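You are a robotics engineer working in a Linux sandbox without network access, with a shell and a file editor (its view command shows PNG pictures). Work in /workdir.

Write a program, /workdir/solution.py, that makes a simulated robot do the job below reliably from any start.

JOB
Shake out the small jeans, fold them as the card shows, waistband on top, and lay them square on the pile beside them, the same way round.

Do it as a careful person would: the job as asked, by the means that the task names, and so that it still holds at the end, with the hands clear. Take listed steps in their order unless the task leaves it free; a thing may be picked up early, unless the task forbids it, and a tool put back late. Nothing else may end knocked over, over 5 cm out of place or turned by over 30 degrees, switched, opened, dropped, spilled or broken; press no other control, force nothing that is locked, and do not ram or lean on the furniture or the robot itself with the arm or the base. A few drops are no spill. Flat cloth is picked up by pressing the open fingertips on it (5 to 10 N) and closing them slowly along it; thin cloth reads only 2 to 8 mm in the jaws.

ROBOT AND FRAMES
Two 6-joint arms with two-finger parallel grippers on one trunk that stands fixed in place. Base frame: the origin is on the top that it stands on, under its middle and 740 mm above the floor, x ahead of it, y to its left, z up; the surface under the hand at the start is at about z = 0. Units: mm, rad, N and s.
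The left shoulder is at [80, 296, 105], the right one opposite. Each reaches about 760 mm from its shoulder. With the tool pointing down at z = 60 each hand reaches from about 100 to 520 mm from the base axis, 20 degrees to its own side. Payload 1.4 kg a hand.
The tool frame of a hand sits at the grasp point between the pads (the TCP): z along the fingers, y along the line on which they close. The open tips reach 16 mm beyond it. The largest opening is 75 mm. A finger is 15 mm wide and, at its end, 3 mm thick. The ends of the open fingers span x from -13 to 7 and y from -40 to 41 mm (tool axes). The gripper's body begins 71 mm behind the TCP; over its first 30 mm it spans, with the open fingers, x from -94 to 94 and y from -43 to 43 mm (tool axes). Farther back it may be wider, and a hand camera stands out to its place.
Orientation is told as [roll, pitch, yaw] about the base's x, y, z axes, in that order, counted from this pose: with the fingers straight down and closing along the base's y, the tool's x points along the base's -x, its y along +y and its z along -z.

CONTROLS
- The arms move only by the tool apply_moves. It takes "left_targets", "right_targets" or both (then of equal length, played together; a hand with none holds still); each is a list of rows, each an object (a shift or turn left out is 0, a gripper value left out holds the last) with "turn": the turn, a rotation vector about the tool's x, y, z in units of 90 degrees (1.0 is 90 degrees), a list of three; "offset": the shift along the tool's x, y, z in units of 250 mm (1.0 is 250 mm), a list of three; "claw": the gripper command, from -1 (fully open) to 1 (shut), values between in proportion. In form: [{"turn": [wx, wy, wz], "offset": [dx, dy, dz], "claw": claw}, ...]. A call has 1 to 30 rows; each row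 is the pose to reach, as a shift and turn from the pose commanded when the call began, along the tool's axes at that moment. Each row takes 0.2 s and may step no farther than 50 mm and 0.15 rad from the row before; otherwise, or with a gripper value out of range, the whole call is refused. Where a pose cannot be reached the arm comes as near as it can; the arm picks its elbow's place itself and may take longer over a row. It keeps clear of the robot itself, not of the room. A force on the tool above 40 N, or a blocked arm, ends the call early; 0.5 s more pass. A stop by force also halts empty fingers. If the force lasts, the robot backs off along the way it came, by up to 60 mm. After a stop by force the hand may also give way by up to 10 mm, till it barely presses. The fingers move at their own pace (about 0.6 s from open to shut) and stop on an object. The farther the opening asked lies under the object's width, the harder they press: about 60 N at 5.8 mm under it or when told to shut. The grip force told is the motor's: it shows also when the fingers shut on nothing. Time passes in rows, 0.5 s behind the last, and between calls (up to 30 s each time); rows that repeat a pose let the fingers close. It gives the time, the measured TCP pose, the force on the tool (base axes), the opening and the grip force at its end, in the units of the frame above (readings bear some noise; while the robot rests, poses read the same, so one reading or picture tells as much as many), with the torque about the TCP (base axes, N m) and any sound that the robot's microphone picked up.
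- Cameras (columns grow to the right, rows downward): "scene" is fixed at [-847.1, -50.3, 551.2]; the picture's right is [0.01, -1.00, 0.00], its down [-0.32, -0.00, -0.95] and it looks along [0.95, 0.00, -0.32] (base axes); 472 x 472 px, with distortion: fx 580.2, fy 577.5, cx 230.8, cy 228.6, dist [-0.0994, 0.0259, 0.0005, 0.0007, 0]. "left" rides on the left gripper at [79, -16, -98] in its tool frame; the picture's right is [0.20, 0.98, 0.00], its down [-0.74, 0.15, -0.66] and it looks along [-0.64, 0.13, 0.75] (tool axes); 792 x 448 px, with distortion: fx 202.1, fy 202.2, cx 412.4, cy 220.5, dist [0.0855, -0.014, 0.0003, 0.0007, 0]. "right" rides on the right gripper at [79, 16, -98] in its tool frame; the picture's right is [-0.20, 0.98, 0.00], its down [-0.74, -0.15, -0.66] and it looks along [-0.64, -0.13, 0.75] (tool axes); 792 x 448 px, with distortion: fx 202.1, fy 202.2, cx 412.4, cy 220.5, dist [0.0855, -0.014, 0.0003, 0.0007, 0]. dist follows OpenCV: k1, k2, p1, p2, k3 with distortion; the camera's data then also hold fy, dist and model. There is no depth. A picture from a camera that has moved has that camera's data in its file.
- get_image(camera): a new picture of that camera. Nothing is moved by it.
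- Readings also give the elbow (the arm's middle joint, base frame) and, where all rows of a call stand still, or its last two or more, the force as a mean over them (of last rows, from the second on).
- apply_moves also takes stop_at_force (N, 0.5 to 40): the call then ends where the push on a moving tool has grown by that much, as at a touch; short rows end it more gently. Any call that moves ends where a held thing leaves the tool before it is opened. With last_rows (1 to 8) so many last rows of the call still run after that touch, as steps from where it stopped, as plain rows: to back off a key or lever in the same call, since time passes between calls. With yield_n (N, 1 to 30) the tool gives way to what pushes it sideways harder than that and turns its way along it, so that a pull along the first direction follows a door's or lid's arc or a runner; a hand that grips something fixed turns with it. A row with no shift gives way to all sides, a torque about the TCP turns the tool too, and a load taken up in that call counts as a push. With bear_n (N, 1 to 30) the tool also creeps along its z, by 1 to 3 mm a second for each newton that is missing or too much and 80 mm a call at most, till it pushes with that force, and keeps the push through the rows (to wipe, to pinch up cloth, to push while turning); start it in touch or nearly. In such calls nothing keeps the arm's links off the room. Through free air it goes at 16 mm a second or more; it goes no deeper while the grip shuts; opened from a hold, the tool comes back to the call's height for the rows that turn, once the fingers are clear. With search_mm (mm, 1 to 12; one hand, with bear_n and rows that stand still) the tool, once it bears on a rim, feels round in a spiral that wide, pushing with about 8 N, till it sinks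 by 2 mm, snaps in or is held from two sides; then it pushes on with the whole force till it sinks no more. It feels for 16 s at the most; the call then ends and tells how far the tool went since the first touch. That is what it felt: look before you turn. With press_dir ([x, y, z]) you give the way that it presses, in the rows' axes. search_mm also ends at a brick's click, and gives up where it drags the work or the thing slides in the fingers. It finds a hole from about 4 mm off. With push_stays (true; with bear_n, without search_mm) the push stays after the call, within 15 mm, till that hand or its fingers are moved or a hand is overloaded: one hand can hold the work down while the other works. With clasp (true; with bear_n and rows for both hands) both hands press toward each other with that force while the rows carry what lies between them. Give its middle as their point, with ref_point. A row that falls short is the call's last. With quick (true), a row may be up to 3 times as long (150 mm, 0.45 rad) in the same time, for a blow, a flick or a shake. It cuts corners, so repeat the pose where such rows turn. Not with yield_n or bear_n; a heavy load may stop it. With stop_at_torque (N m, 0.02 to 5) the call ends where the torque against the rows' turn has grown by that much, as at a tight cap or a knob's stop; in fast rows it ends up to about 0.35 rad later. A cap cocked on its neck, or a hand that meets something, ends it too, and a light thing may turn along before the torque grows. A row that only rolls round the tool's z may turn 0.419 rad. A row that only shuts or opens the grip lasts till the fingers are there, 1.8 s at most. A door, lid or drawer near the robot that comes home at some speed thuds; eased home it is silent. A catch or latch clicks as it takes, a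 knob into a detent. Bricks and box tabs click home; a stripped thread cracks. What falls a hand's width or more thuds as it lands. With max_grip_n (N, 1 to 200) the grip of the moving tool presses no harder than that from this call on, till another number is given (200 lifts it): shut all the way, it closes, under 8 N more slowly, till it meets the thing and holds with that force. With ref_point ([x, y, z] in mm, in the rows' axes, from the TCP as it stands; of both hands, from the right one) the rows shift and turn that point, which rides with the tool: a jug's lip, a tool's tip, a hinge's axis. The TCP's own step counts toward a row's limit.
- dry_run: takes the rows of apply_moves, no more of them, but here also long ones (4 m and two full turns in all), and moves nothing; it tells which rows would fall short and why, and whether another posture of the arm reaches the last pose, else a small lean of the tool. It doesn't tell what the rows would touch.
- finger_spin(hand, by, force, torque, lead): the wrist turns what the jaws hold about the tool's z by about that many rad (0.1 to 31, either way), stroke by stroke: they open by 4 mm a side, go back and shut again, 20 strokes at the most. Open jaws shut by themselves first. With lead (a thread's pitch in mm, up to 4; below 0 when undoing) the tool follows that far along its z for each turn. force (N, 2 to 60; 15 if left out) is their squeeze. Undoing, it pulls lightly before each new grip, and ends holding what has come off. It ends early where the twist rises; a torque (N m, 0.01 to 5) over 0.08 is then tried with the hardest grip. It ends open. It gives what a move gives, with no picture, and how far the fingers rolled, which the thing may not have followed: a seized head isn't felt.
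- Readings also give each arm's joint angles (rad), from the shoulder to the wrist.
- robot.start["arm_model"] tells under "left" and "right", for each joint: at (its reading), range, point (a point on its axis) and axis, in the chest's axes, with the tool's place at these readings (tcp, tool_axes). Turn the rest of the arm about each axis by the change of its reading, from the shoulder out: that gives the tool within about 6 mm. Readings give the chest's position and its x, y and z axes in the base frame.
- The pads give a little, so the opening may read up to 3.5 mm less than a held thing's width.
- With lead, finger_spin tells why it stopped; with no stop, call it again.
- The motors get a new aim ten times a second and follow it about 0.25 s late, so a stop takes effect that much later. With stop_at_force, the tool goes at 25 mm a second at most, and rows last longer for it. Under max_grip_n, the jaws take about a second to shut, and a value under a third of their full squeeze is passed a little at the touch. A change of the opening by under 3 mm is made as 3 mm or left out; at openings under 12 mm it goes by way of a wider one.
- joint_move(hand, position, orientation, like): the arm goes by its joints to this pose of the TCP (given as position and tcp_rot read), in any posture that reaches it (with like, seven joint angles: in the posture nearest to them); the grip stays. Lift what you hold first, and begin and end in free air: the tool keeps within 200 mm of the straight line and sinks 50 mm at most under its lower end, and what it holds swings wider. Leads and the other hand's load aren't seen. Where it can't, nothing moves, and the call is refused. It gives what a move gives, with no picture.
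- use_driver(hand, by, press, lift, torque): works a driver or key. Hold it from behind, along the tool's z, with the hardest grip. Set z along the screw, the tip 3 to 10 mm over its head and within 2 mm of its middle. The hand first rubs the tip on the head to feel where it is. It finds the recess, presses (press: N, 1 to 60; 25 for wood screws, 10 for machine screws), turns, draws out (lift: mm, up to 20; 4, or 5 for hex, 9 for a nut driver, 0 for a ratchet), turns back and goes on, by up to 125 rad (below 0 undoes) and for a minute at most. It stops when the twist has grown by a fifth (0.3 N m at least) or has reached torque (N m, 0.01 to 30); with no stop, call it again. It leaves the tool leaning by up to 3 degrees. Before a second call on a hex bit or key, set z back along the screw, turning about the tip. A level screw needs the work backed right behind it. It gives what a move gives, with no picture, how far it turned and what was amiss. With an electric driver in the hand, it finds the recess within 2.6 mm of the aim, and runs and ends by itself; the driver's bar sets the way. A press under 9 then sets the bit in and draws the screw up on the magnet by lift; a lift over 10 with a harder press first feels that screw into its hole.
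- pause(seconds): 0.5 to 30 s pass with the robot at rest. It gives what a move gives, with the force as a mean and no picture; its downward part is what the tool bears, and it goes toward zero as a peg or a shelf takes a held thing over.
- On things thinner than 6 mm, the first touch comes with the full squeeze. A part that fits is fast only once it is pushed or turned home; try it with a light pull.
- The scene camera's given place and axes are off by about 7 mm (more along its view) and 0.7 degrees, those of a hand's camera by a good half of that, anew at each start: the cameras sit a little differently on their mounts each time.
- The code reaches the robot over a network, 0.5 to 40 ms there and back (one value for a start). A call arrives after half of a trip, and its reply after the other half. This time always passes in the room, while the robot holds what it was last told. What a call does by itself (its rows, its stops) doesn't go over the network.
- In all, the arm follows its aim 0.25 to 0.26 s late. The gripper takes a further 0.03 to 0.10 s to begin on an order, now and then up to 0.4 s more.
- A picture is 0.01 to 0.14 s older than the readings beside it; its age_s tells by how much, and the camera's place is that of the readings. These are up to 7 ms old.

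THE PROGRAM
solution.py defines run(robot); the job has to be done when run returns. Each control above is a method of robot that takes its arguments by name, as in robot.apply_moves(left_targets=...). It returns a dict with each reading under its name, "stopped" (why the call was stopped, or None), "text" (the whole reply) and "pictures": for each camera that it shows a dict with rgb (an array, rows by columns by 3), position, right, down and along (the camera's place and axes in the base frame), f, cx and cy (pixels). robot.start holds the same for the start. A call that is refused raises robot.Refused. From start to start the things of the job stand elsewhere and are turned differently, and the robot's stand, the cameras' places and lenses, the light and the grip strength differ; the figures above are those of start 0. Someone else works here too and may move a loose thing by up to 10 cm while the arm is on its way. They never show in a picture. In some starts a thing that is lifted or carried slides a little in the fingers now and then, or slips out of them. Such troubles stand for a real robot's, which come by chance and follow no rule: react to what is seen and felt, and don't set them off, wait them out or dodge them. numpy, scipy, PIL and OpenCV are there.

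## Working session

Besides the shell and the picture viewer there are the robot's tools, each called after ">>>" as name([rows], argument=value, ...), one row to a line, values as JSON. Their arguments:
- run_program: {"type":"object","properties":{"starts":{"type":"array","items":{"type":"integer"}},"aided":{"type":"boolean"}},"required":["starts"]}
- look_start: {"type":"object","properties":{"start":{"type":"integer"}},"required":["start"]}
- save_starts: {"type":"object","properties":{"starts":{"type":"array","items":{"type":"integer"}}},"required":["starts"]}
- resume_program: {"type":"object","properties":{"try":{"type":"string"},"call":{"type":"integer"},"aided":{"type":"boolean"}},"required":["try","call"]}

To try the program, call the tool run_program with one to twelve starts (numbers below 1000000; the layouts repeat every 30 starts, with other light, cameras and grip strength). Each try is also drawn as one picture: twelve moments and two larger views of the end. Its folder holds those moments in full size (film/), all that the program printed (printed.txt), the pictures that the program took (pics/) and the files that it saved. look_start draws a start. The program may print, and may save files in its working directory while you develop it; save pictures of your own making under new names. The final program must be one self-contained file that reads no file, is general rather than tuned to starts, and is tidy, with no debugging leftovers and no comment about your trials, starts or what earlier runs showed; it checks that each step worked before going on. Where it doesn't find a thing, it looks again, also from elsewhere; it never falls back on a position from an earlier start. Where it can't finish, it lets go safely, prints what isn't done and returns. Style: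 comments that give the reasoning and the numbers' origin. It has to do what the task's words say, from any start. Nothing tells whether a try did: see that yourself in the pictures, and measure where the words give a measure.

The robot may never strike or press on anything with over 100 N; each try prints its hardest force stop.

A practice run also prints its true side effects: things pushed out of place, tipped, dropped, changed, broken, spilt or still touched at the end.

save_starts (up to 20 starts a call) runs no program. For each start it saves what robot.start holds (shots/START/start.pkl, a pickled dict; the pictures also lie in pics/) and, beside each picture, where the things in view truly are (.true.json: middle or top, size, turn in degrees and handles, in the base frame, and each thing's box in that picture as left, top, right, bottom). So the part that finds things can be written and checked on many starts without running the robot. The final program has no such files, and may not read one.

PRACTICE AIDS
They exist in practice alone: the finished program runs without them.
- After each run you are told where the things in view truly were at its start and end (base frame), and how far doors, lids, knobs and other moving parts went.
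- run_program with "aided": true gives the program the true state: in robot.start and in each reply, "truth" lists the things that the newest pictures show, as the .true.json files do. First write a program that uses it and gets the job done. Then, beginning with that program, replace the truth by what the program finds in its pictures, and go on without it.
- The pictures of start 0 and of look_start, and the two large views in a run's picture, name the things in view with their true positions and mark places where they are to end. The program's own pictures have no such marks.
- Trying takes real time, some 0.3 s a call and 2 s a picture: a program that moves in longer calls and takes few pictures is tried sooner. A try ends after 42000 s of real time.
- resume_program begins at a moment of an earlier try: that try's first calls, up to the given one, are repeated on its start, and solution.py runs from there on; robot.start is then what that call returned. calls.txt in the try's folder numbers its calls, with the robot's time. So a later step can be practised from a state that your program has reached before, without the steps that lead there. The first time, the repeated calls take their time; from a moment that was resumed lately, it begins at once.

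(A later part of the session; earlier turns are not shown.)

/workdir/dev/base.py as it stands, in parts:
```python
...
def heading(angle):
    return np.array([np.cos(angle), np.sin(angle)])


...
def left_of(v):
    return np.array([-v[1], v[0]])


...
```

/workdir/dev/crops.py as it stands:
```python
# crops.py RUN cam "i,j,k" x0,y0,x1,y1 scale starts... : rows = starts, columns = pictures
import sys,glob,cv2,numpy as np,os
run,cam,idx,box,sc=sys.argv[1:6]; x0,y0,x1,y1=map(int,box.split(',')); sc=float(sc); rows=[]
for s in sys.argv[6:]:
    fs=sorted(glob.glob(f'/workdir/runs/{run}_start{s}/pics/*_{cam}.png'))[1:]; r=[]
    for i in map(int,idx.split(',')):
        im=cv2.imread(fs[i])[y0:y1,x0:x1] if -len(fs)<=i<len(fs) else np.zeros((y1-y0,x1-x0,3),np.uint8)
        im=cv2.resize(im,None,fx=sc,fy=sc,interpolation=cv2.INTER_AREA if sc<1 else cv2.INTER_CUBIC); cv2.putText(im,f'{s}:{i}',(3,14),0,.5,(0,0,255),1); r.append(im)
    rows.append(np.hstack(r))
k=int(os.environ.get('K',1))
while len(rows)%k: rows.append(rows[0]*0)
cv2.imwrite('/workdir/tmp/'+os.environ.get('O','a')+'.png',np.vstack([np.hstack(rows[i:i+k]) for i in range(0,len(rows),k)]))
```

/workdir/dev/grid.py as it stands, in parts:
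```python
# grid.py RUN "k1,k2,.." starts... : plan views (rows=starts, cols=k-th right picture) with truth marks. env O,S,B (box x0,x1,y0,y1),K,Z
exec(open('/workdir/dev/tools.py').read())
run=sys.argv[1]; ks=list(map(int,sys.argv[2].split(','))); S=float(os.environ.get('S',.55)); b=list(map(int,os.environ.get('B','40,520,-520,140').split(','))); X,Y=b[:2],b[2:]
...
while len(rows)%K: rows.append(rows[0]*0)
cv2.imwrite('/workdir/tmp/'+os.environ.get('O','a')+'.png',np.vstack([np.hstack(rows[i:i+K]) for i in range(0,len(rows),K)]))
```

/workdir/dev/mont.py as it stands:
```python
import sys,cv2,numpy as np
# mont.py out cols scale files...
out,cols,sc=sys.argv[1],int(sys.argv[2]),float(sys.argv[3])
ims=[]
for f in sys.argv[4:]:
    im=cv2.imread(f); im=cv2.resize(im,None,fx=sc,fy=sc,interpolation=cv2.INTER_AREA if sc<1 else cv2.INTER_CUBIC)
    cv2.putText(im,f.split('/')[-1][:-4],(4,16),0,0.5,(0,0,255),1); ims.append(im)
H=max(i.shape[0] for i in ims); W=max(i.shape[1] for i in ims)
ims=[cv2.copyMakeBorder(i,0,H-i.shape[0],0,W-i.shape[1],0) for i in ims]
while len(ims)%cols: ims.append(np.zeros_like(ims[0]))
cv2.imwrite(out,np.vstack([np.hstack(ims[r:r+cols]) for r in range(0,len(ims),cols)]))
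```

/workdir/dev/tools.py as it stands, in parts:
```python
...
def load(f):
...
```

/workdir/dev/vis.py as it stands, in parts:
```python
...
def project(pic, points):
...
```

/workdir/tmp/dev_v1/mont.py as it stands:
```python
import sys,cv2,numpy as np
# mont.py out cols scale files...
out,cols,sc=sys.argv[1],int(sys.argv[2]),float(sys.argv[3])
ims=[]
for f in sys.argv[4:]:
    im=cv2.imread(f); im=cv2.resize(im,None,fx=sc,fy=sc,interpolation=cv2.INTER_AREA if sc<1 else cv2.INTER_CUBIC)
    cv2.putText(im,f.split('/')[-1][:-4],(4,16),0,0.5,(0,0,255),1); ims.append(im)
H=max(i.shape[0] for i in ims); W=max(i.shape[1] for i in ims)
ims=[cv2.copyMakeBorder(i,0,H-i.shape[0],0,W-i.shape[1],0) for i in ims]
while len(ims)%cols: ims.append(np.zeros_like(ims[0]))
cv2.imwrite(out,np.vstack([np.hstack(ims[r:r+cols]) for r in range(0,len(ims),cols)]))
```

View /workdir/runs/022_start144/film.png

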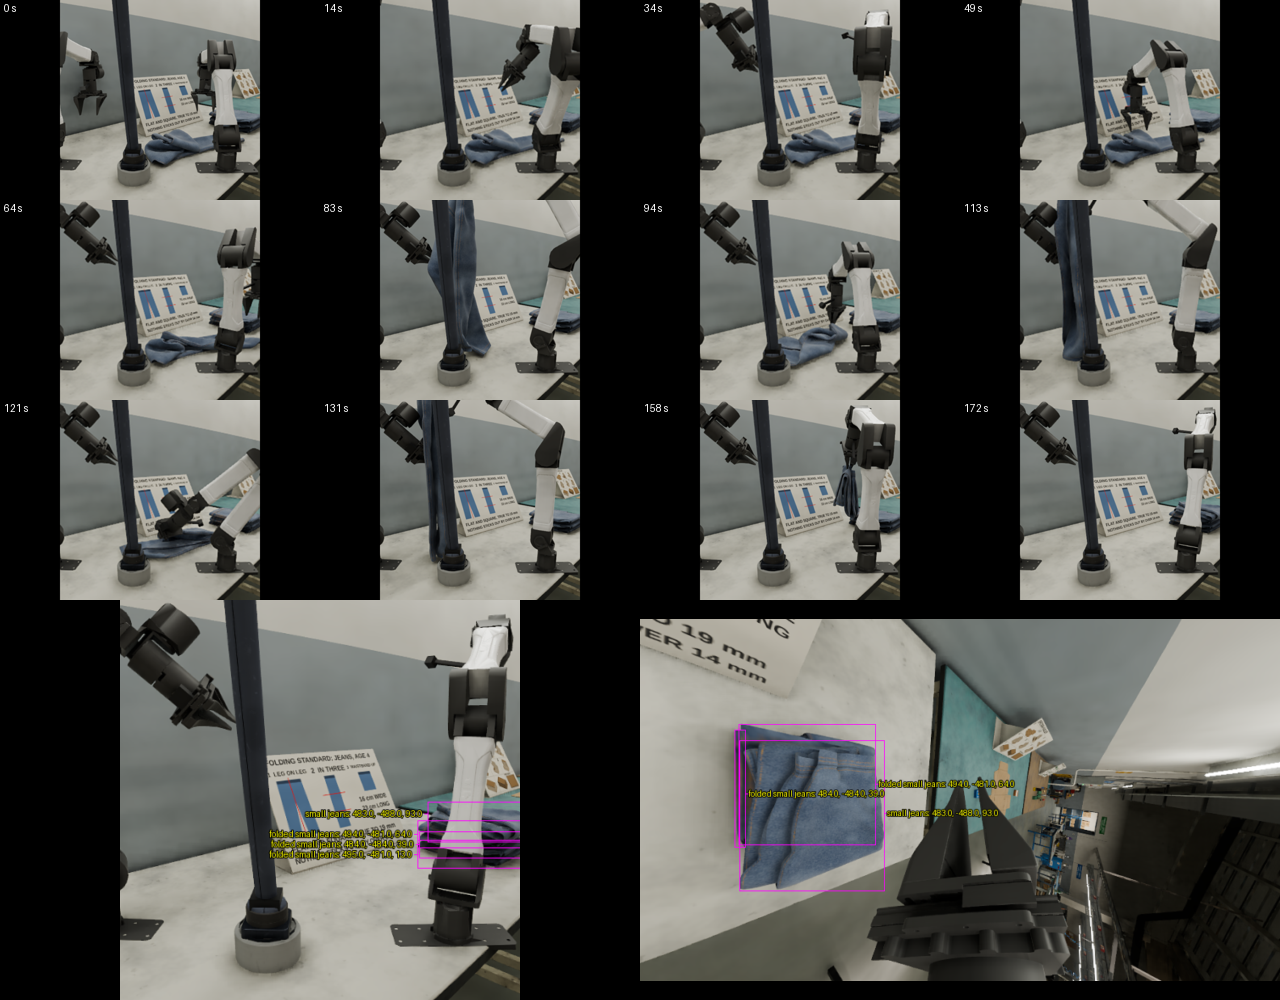

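```bash
cd /workdir
cat dev/grid.py; cat dev/dbg.py | head -80; cat > dev/pv.py <<'E'
# pv.py RUN idx frame starts : plan views of right cam picture idx in lane ('L') or pile ('P') frame
exec(open('/workdir/dev/tools.py').read())
run,idx,fr=sys.argv[1],int(sys.argv[2]),sys.argv[3]; ims=[]; S=float(os.environ.get('S',1.2)); cam=os.environ.get('C','right')
for s in sys.argv[4:]:
    fs=sorted(glob.glob(f'/workdir/runs/{run}_start{s}/pics/*_{cam}.png'))[1:]; p=load(fs[idx])
    if fr=='P':
        L=int(s)%30; m=np.array([459,-445.] if L==0 else [529,-516.] if L in(8,12,20) else [494,-481.]); X=heading(np.radians(-45)); hw,hh=170,180; z=float(os.environ.get('Z',100))
    else:
        X=heading(np.radians(-54)); m=np.array([254+103,103-254])/2**.5; hw,hh=280,170; z=float(os.environ.get('Z',15))
    Y=left_of(X); a,b=np.meshgrid(np.arange(-hw,hw,1/S),np.arange(hh,-hh,-1/S)); P=np.concatenate([m+a[...,None]*X+b[...,None]*Y,np.full(a.shape+(1,),z)],-1)
    uv=project(p,P).astype(np.float32); im=cv2.remap(p['rgb'][:,:,::-1],uv[...,0],uv[...,1],cv2.INTER_CUBIC); im=cv2.convertScaleAbs(im,alpha=float(os.environ.get('G',1.3)))
    px=lambda a,b:(int((a+hw)*S),int((hh-b)*S))
    if fr=='P': cv2.rectangle(im,px(-93,120),px(93,-120),(0,255,255),1)
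    else:
        for x in range(0,520,100): cv2.putText(im,str(x),px(x-254,-hh+5),0,.4,(0,0,255)); cv2.drawMarker(im,px(x-254,0),(0,255,255),0,6)
    cv2.putText(im,s,(3,14),0,.5,(0,0,255),1); ims.append(im)
k=int(os.environ.get('K',3))
while len(ims)%k: ims.append(ims[0]*0)
cv2.imwrite('/workdir/tmp/'+os.environ.get('O','a')+'.png',np.vstack([np.hstack(ims[i:i+k]) for i in range(0,len(ims),k)]))
E
python3 dev/pv.py 022 -1 P 8 78 144 190 248 318; O=b K=2 python3 dev/pv.py 022 -4 L 8 78 144 190 248 318; grep END runs/022_start144/log.txt
```

```text
# grid.py RUN "k1,k2,.." starts... : plan views (rows=starts, cols=k-th right picture) with truth marks. env O,S,B (box x0,x1,y0,y1),K,Z
exec(open('/workdir/dev/tools.py').read())
run=sys.argv[1]; ks=list(map(int,sys.argv[2].split(','))); S=float(os.environ.get('S',.55)); b=list(map(int,os.environ.get('B','40,520,-520,140').split(','))); X,Y=b[:2],b[2:]
rows=[]
for s in sys.argv[3:]:
    d=glob.glob(f'/workdir/runs/{run}_*start{s}')[0]; fs=[f for f in sorted(glob.glob(d+'/pics/*right.png')) if '/000_' not in f]; L=[l for l in open(d+'/log.txt') if 'pic right' in l]; r=[]
    for k in ks:
        if not -len(fs)<=k<len(fs): r.append(np.zeros((len(np.arange(X[1],X[0],-1/S)),len(np.arange(Y[1],Y[0],-1/S)),3),np.uint8)); continue
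        im=plan(load(fs[k]),z=float(os.environ.get('Z',10)),x=X,y=Y,s=S,grid=0); l=L[k]
        if '{' in l:
            t=eval(l[l.index('{'):])
            for q,c in zip(t['own_corners']+[t['neck']],[(0,255,0),(255,255,0),(0,0,255),(255,0,255),(0,255,255)]): mark(im,q,X,Y,S,c)
        cv2.putText(im,f'{s}:{k}',(5,16),0,.5,(0,0,255),2); r.append(im)
    rows.append(np.hstack(r))
K=int(os.environ.get('K',1))
while len(rows)%K: rows.append(rows[0]*0)
cv2.imwrite('/workdir/tmp/'+os.environ.get('O','a')+'.png',np.vstack([np.hstack(rows[i:i+K]) for i in range(0,len(rows),K)]))

import time, os, pickle
T0=time.time()
LOG=open('log.txt','w')
def log(*a):
    print(*a, file=LOG, flush=True)
CALLS=[0]; COST=[0]; SHOWN=['right']
def note(rig, tag, reply=None):
    CALLS[0]+=1
    if reply is not None:
        rig.truth=reply.get('truth') or getattr(rig,'truth',None)
        cam=list(reply['pictures'])[0]
        if cam in SIDES: CAMS.append(dict(reply['pictures'][cam],rgb=0,side=cam,joints=rig.joints(cam))); keep_cams(rig)
        t=[t for t in reply.get('truth') or [] if t['name']=='small jeans']
        log(CALLS[0],'pic',cam,*([{k:np.round(t[0][k]).astype(int).tolist() for k in ('top_z','own_corners','neck')}|{'open':t[0].get('lies_open')}] if t else []))
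        return
    L = rig.last
    log(CALLS[0], tag, 't', L['t'], 'wall', round(time.time()-T0), *[f"| tip {np.round(rig.tip(s)).astype(int).tolist()} F {np.round(rig.force(s),1).tolist()} w {rig.width(s)}" for s in SHOWN], L['stopped'] or '', *[l for l in L['text'].split('\n') if 'reach' in l or 'sound' in l or 'heard' in l])
def variant():
    return int(os.getcwd().split('start')[-1].split('_')[0])//30
def true_room(rig):
    for t in rig.robot.start.get('truth') or []:
        if 'card' in t['name']:
            a=heading(np.radians(t['yaw'])); rig.room.card=(np.array(t['centre'][:2])-96.5*left_of(a),a)
        if 'folded' in t['name'] and t['centre'][2]>60:
            rig.room.pile=(np.array(t['centre'][:2]),heading(np.radians(t['yaw']+90)),123,98,77)
def jeans_truth(rig):
    return [t for t in (getattr(rig,'truth',None) or rig.robot.start['truth']) if t['name']=='small jeans'][0]
D=np.radians
VIEWS=dict(band=[-0.62,-0.4,0,-0.22,-0.25,1.9],left=[0.5,-0.4,0,-0.22,-0.25,1.9],right=[-0.35,-0.4,0,-0.22,-0.25,1.9],mid0=[0.19,-0.37,0.19,-0.15,-0.62,0.25],pile=[-0.67,0.48,-0.82,-0.52,-0.63,1.45],centre=[0.05,-0.4,0,-0.22,-0.25,1.9])
PARK_LEFT=np.array([-0.3,-0.25,-0.6,-1.75,0,0])
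CAMS=[]
def keep_cams(rig):
    pickle.dump([(np.array(p['position']),{k:v for k,v in dict(moved(p,camera_error(p['side'],p['joints'],0.,0.,rig.mount[p['side']])),rgb=0).items() if k in('position','right','down','along','joints')}) for p in CAMS],open('cams.pkl','wb'))
def look(rig,name):
    rig.go('right',VIEWS[name],opening=14.); return rig.picture('right')
def heap_frame(rig):
    """maps layout-0 heap coordinates to this start's"""
    t=[t for t in rig.robot.start['truth'] if t['name']=='small jeans'][0]
    a0,b0=np.array([241.,-387]),np.array([279.,-27]); a,b=np.array(t['own_corners'][0][:2]),np.array(t['neck'][:2])
    th=bearing(b-a)-bearing(b0-a0); Rz=turn_about(2,th)[:2,:2]
    return (lambda p: b+Rz@(np.array(p[:2])-b0)), th
def shifted(side,q,d): return np.clip(reach(side,tip_of(side,q)+d,wrist_angles(q)),Q_LOW,Q_HIGH)
def shake(rig, side, d=(0,0,-70), n=3):
    q=rig.aim[side]; low=shifted(side,q,np.array(d))
    rig.play({side:[low,low,q,q]*n+[q,q]},quick=True)
def report(side,q,tips,cost):
    log('plan cost',round(cost,1),'tip err',np.linalg.norm(tip_of(side,q)-tips,axis=1).round().astype(int).tolist())
def pinch(rig, side, q, opening=75., force=7., rows=5):
    """q[0] contact, q[1], q[2] above it"""
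    low=shifted(side,q[0],22*UP); want=tip_of(side,low)
    rig.play({side:rig.way_to(side,q[2],opening=opening,floor=70)+[q[1],low,low]})
    off=np.zeros(6)
    for k in range(2):
        log('  hover err',(rig.tip(side)-want).round(1),'dq',np.degrees(rig.joints(side)-low).round(1))
        if np.linalg.norm((rig.tip(side)-want)[:2])<2.: break
        off+=0.8*(low-rig.joints(side)); rig.play({side:[low+off]*2})
    P=lambda f:pressed(side,q[0]+off,-f*UP)
    rig.play({side:[shifted(side,q[0],10*UP)+off,q[0]+off,P(force-1.5)]})
    log('  contact err',(rig.tip(side)-tip_of(side,q[0])).round(1))
    J=lambda k:pressed(side,shifted(side,q[0],fk(side,q[0])[1][:,0]*0.7*(-1)**k)+off,-force*UP)
    try: rig.play({side:[(J(k),w) for k,w in enumerate(np.linspace(opening,0,rows+1)[1:])]+[P(force)]})
    except Trouble as e:
        log('  trouble',e); rig.play({side:[(P(force),0.),P(force+1)]})
    log('HELD',rig.width(side),'err',(rig.tip(side)-tip_of(side,q[0])).round(1))
    return rig.width(side)
LVIEWS=[[-0.6,-0.4,0,-0.22,0.25,-1.9],[-1.15,-0.4,0,-0.22,0.25,-1.9],[-1.2,-0.37,0.19,-0.15,0.62,-0.25],[-1.25,-0.45,0,-0.22,-0.25,1.9]]
def survey_left(rig,first,known):
    pics=[first]
    for q in LVIEWS:
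        rig.go('left',q,opening=14.); pics.append(rig.picture('left'))
    calibrate(rig,'left',pics,known); rig.go('left',PARK_LEFT)
    pickle.dump((BIAS,SHIFT,rig.mount),open('cal.pkl','wb')); keep_cams(rig)
def survey(rig):
    first={s:dict(rig.robot.start['pictures'][s],joints=rig.joints(s),camera=s) for s in SIDES}
    rig.go('left',PARK_LEFT)
    pics=[first['right']]+[look(rig,n) for n in ('pile','right','mid0','left')]
    pics=calibrate(rig,'right',pics)
    rig.go('right',VIEWS['right'],opening=14.)
    survey_left(rig,first['left'],pics and pics[2:] or ())
END {'name': 'small jeans', 'centre': [483.0, -488.0, 93.0], 'corners': [[479.0, -369.0, 83.0], [339.0, -504.0, 91.0], [470.0, -635.0, 99.0], [607.0, -459.0, 101.0]], 'top_z': 128.0, 'own_corners': [[452.0, -540.0, 79.0], [416.0, -507.0, 79.0], [538.0, -400.0, 127.0], [519.0, -396.0, 112.0]], 'lies_open': 0.23, 'neck': [606.0, -459.0, 93.0]}
```

View /workdir/tmp/a.png

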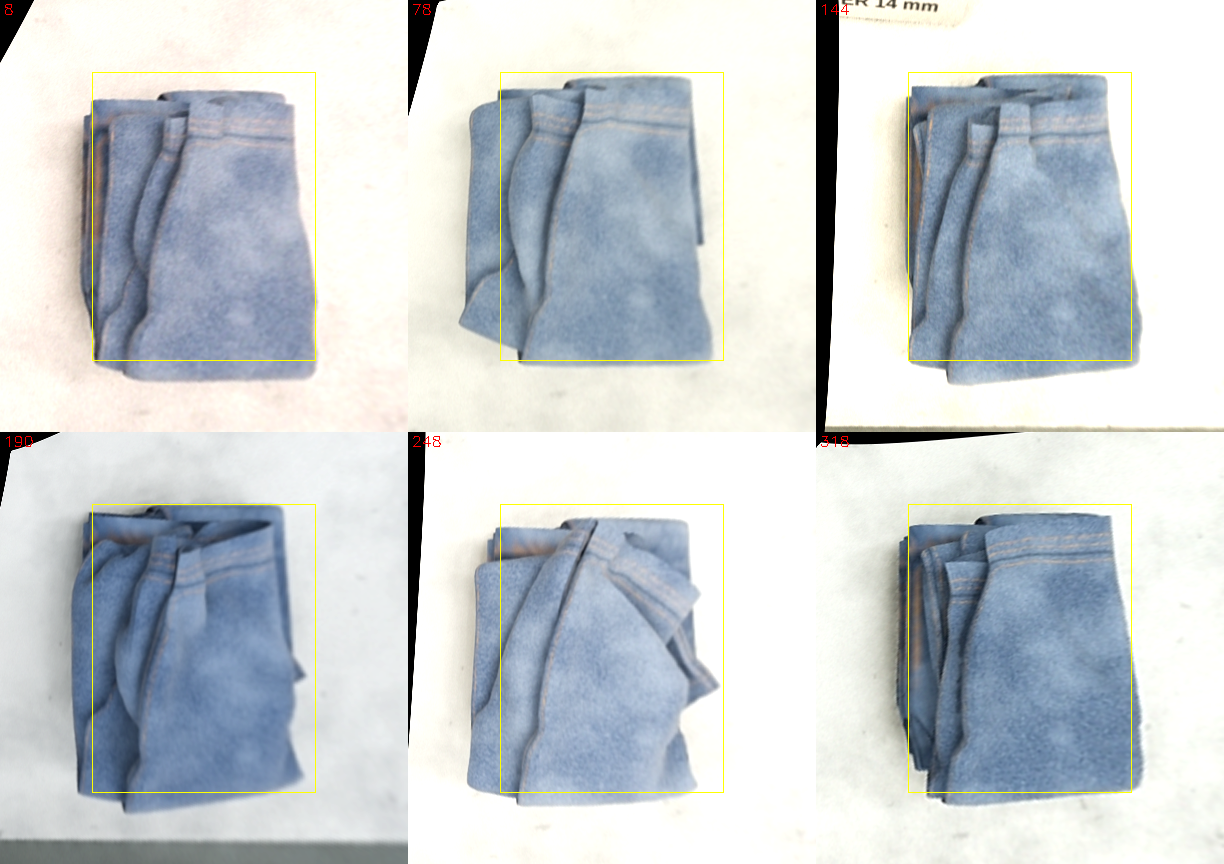

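View /workdir/tmp/b.png

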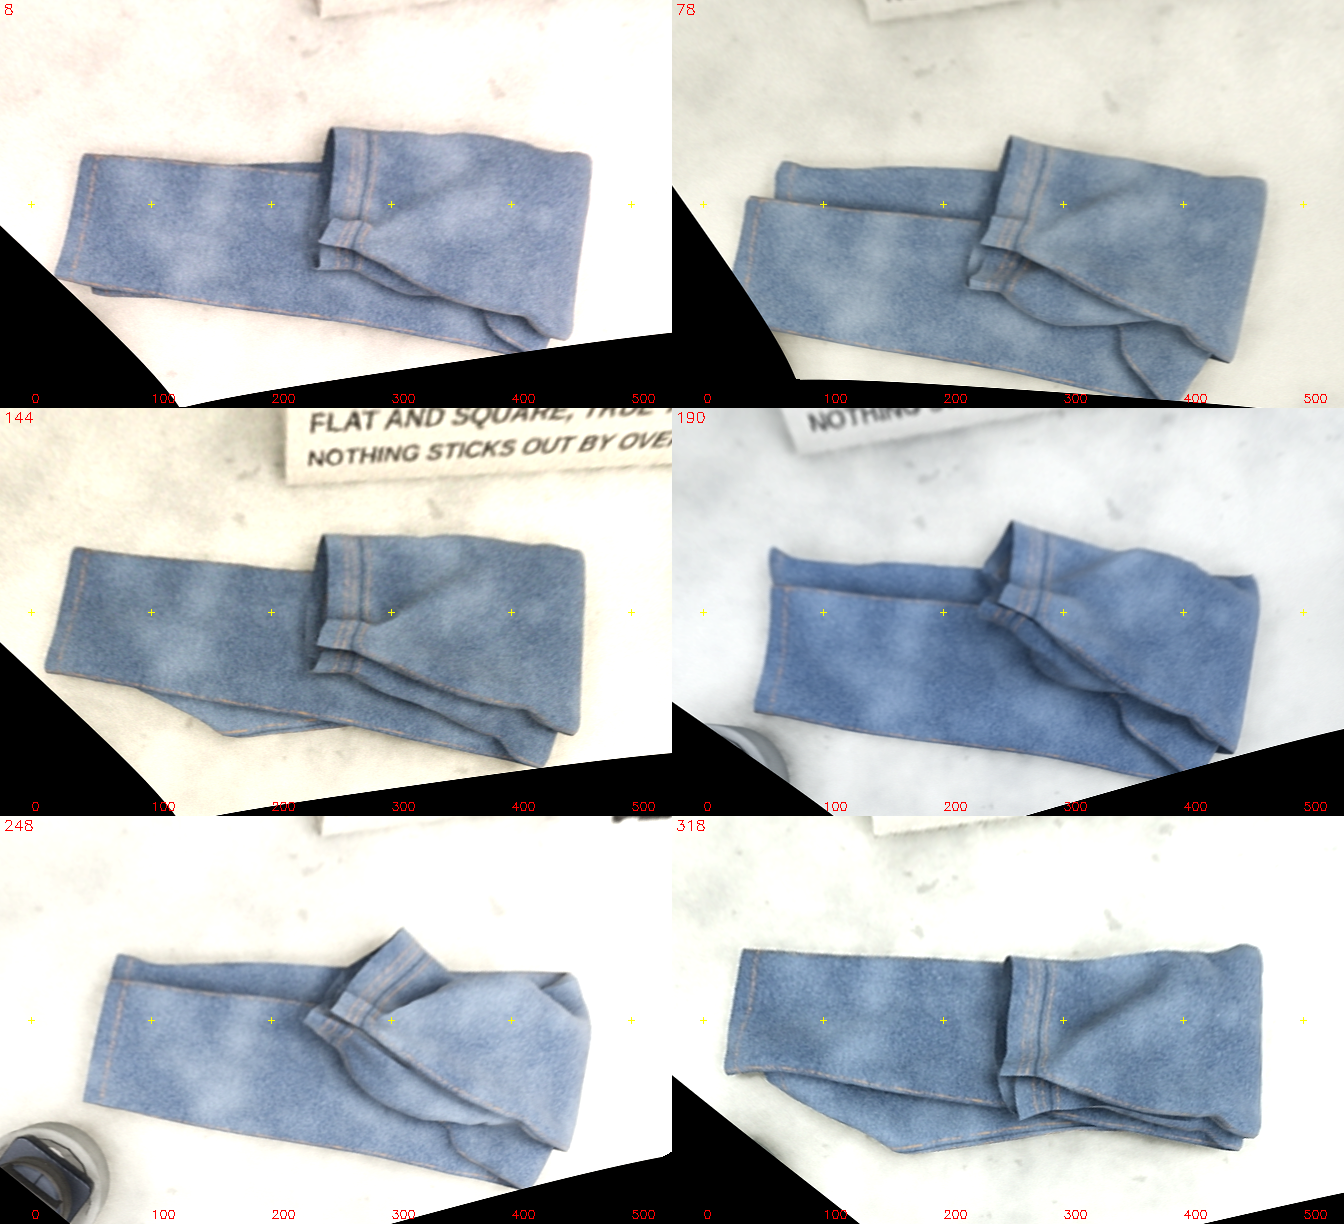

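```bash
cd /workdir && python3 dev/mont.py tmp/a.png 2 0.85 runs/022_start8/pics/{088,090,092,095,099,110}_left.png runs/022_start8/pics/{104,106}_right.png
```

```text
(no output)
```

View /workdir/tmp/a.png

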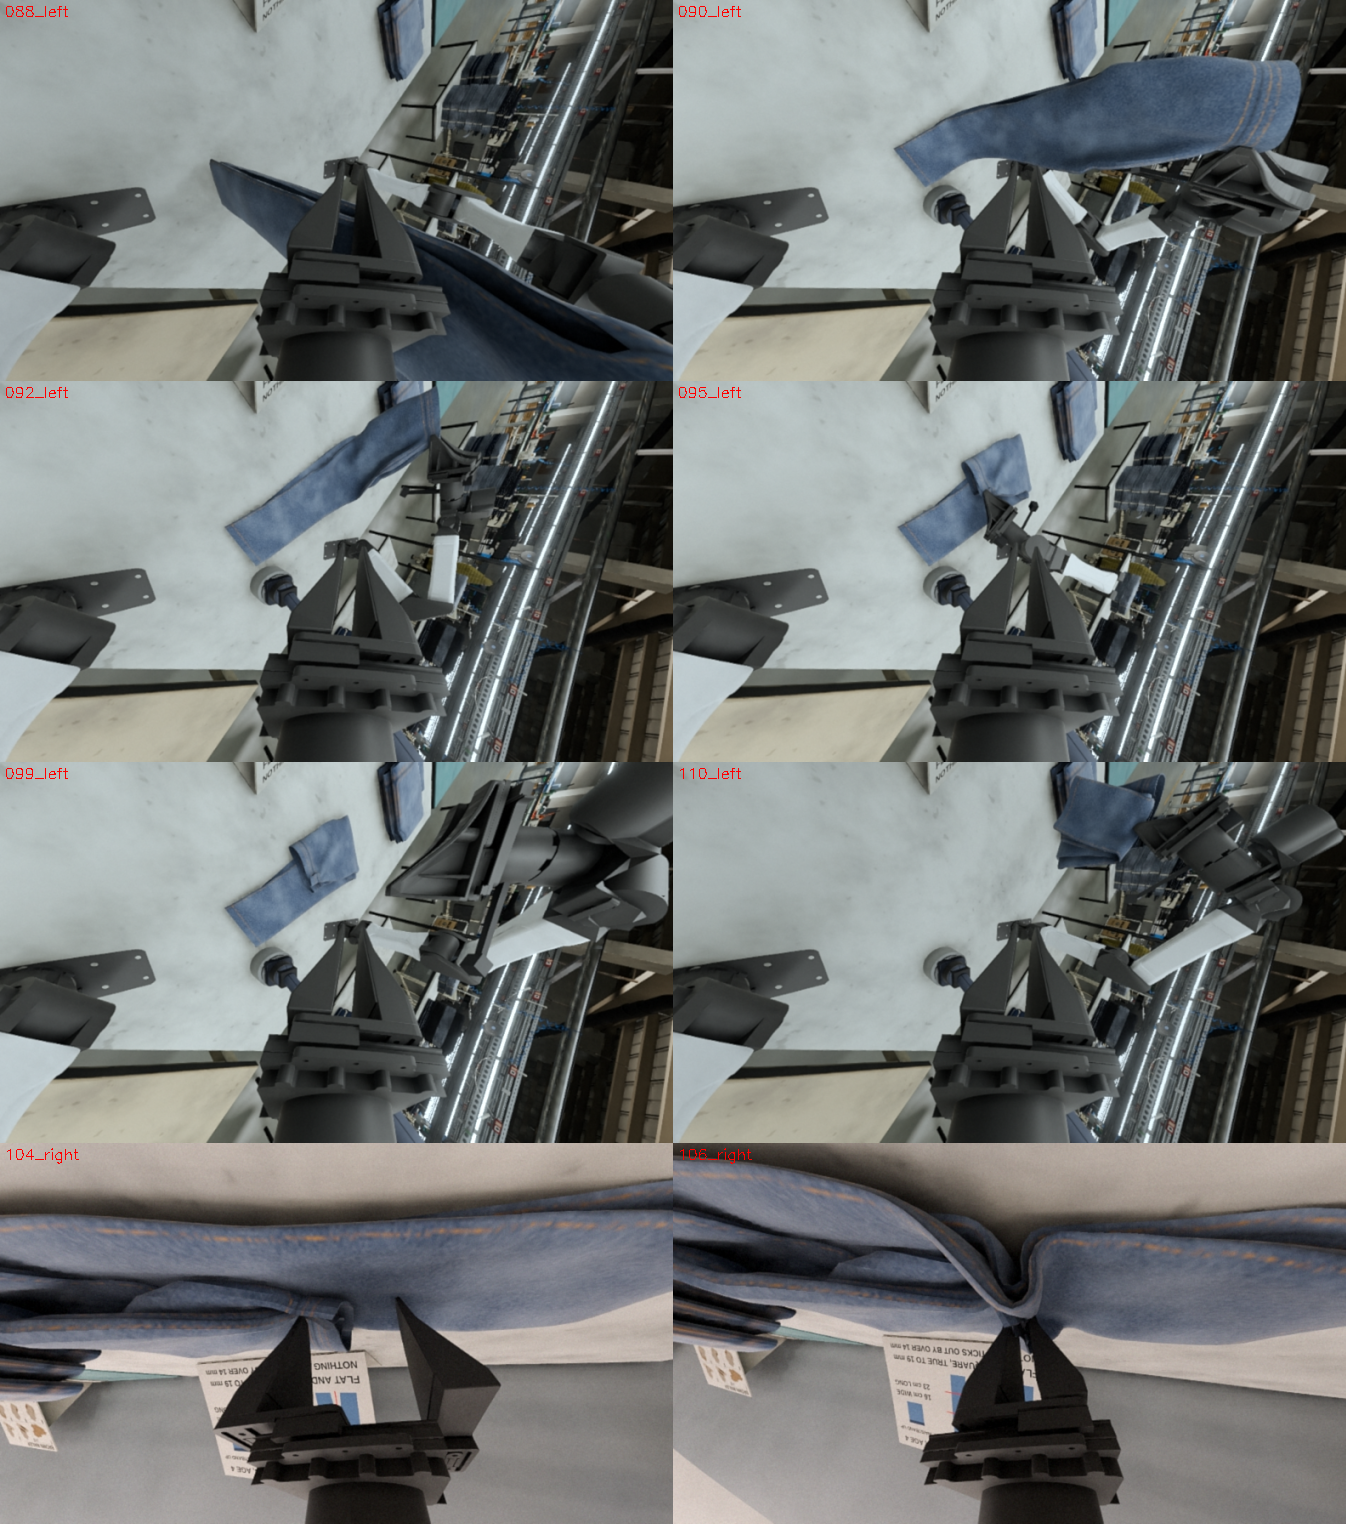

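```bash
cd /workdir && K=2 python3 dev/crops.py 022 left "-7,-6" 300,50,440,170 2.4 8 78 144 190 248 318 && O=b K=2 python3 dev/crops.py 022 right "-1" 90,90,330,330 2.6 8 144 318 78
```

```text
(no output)
```

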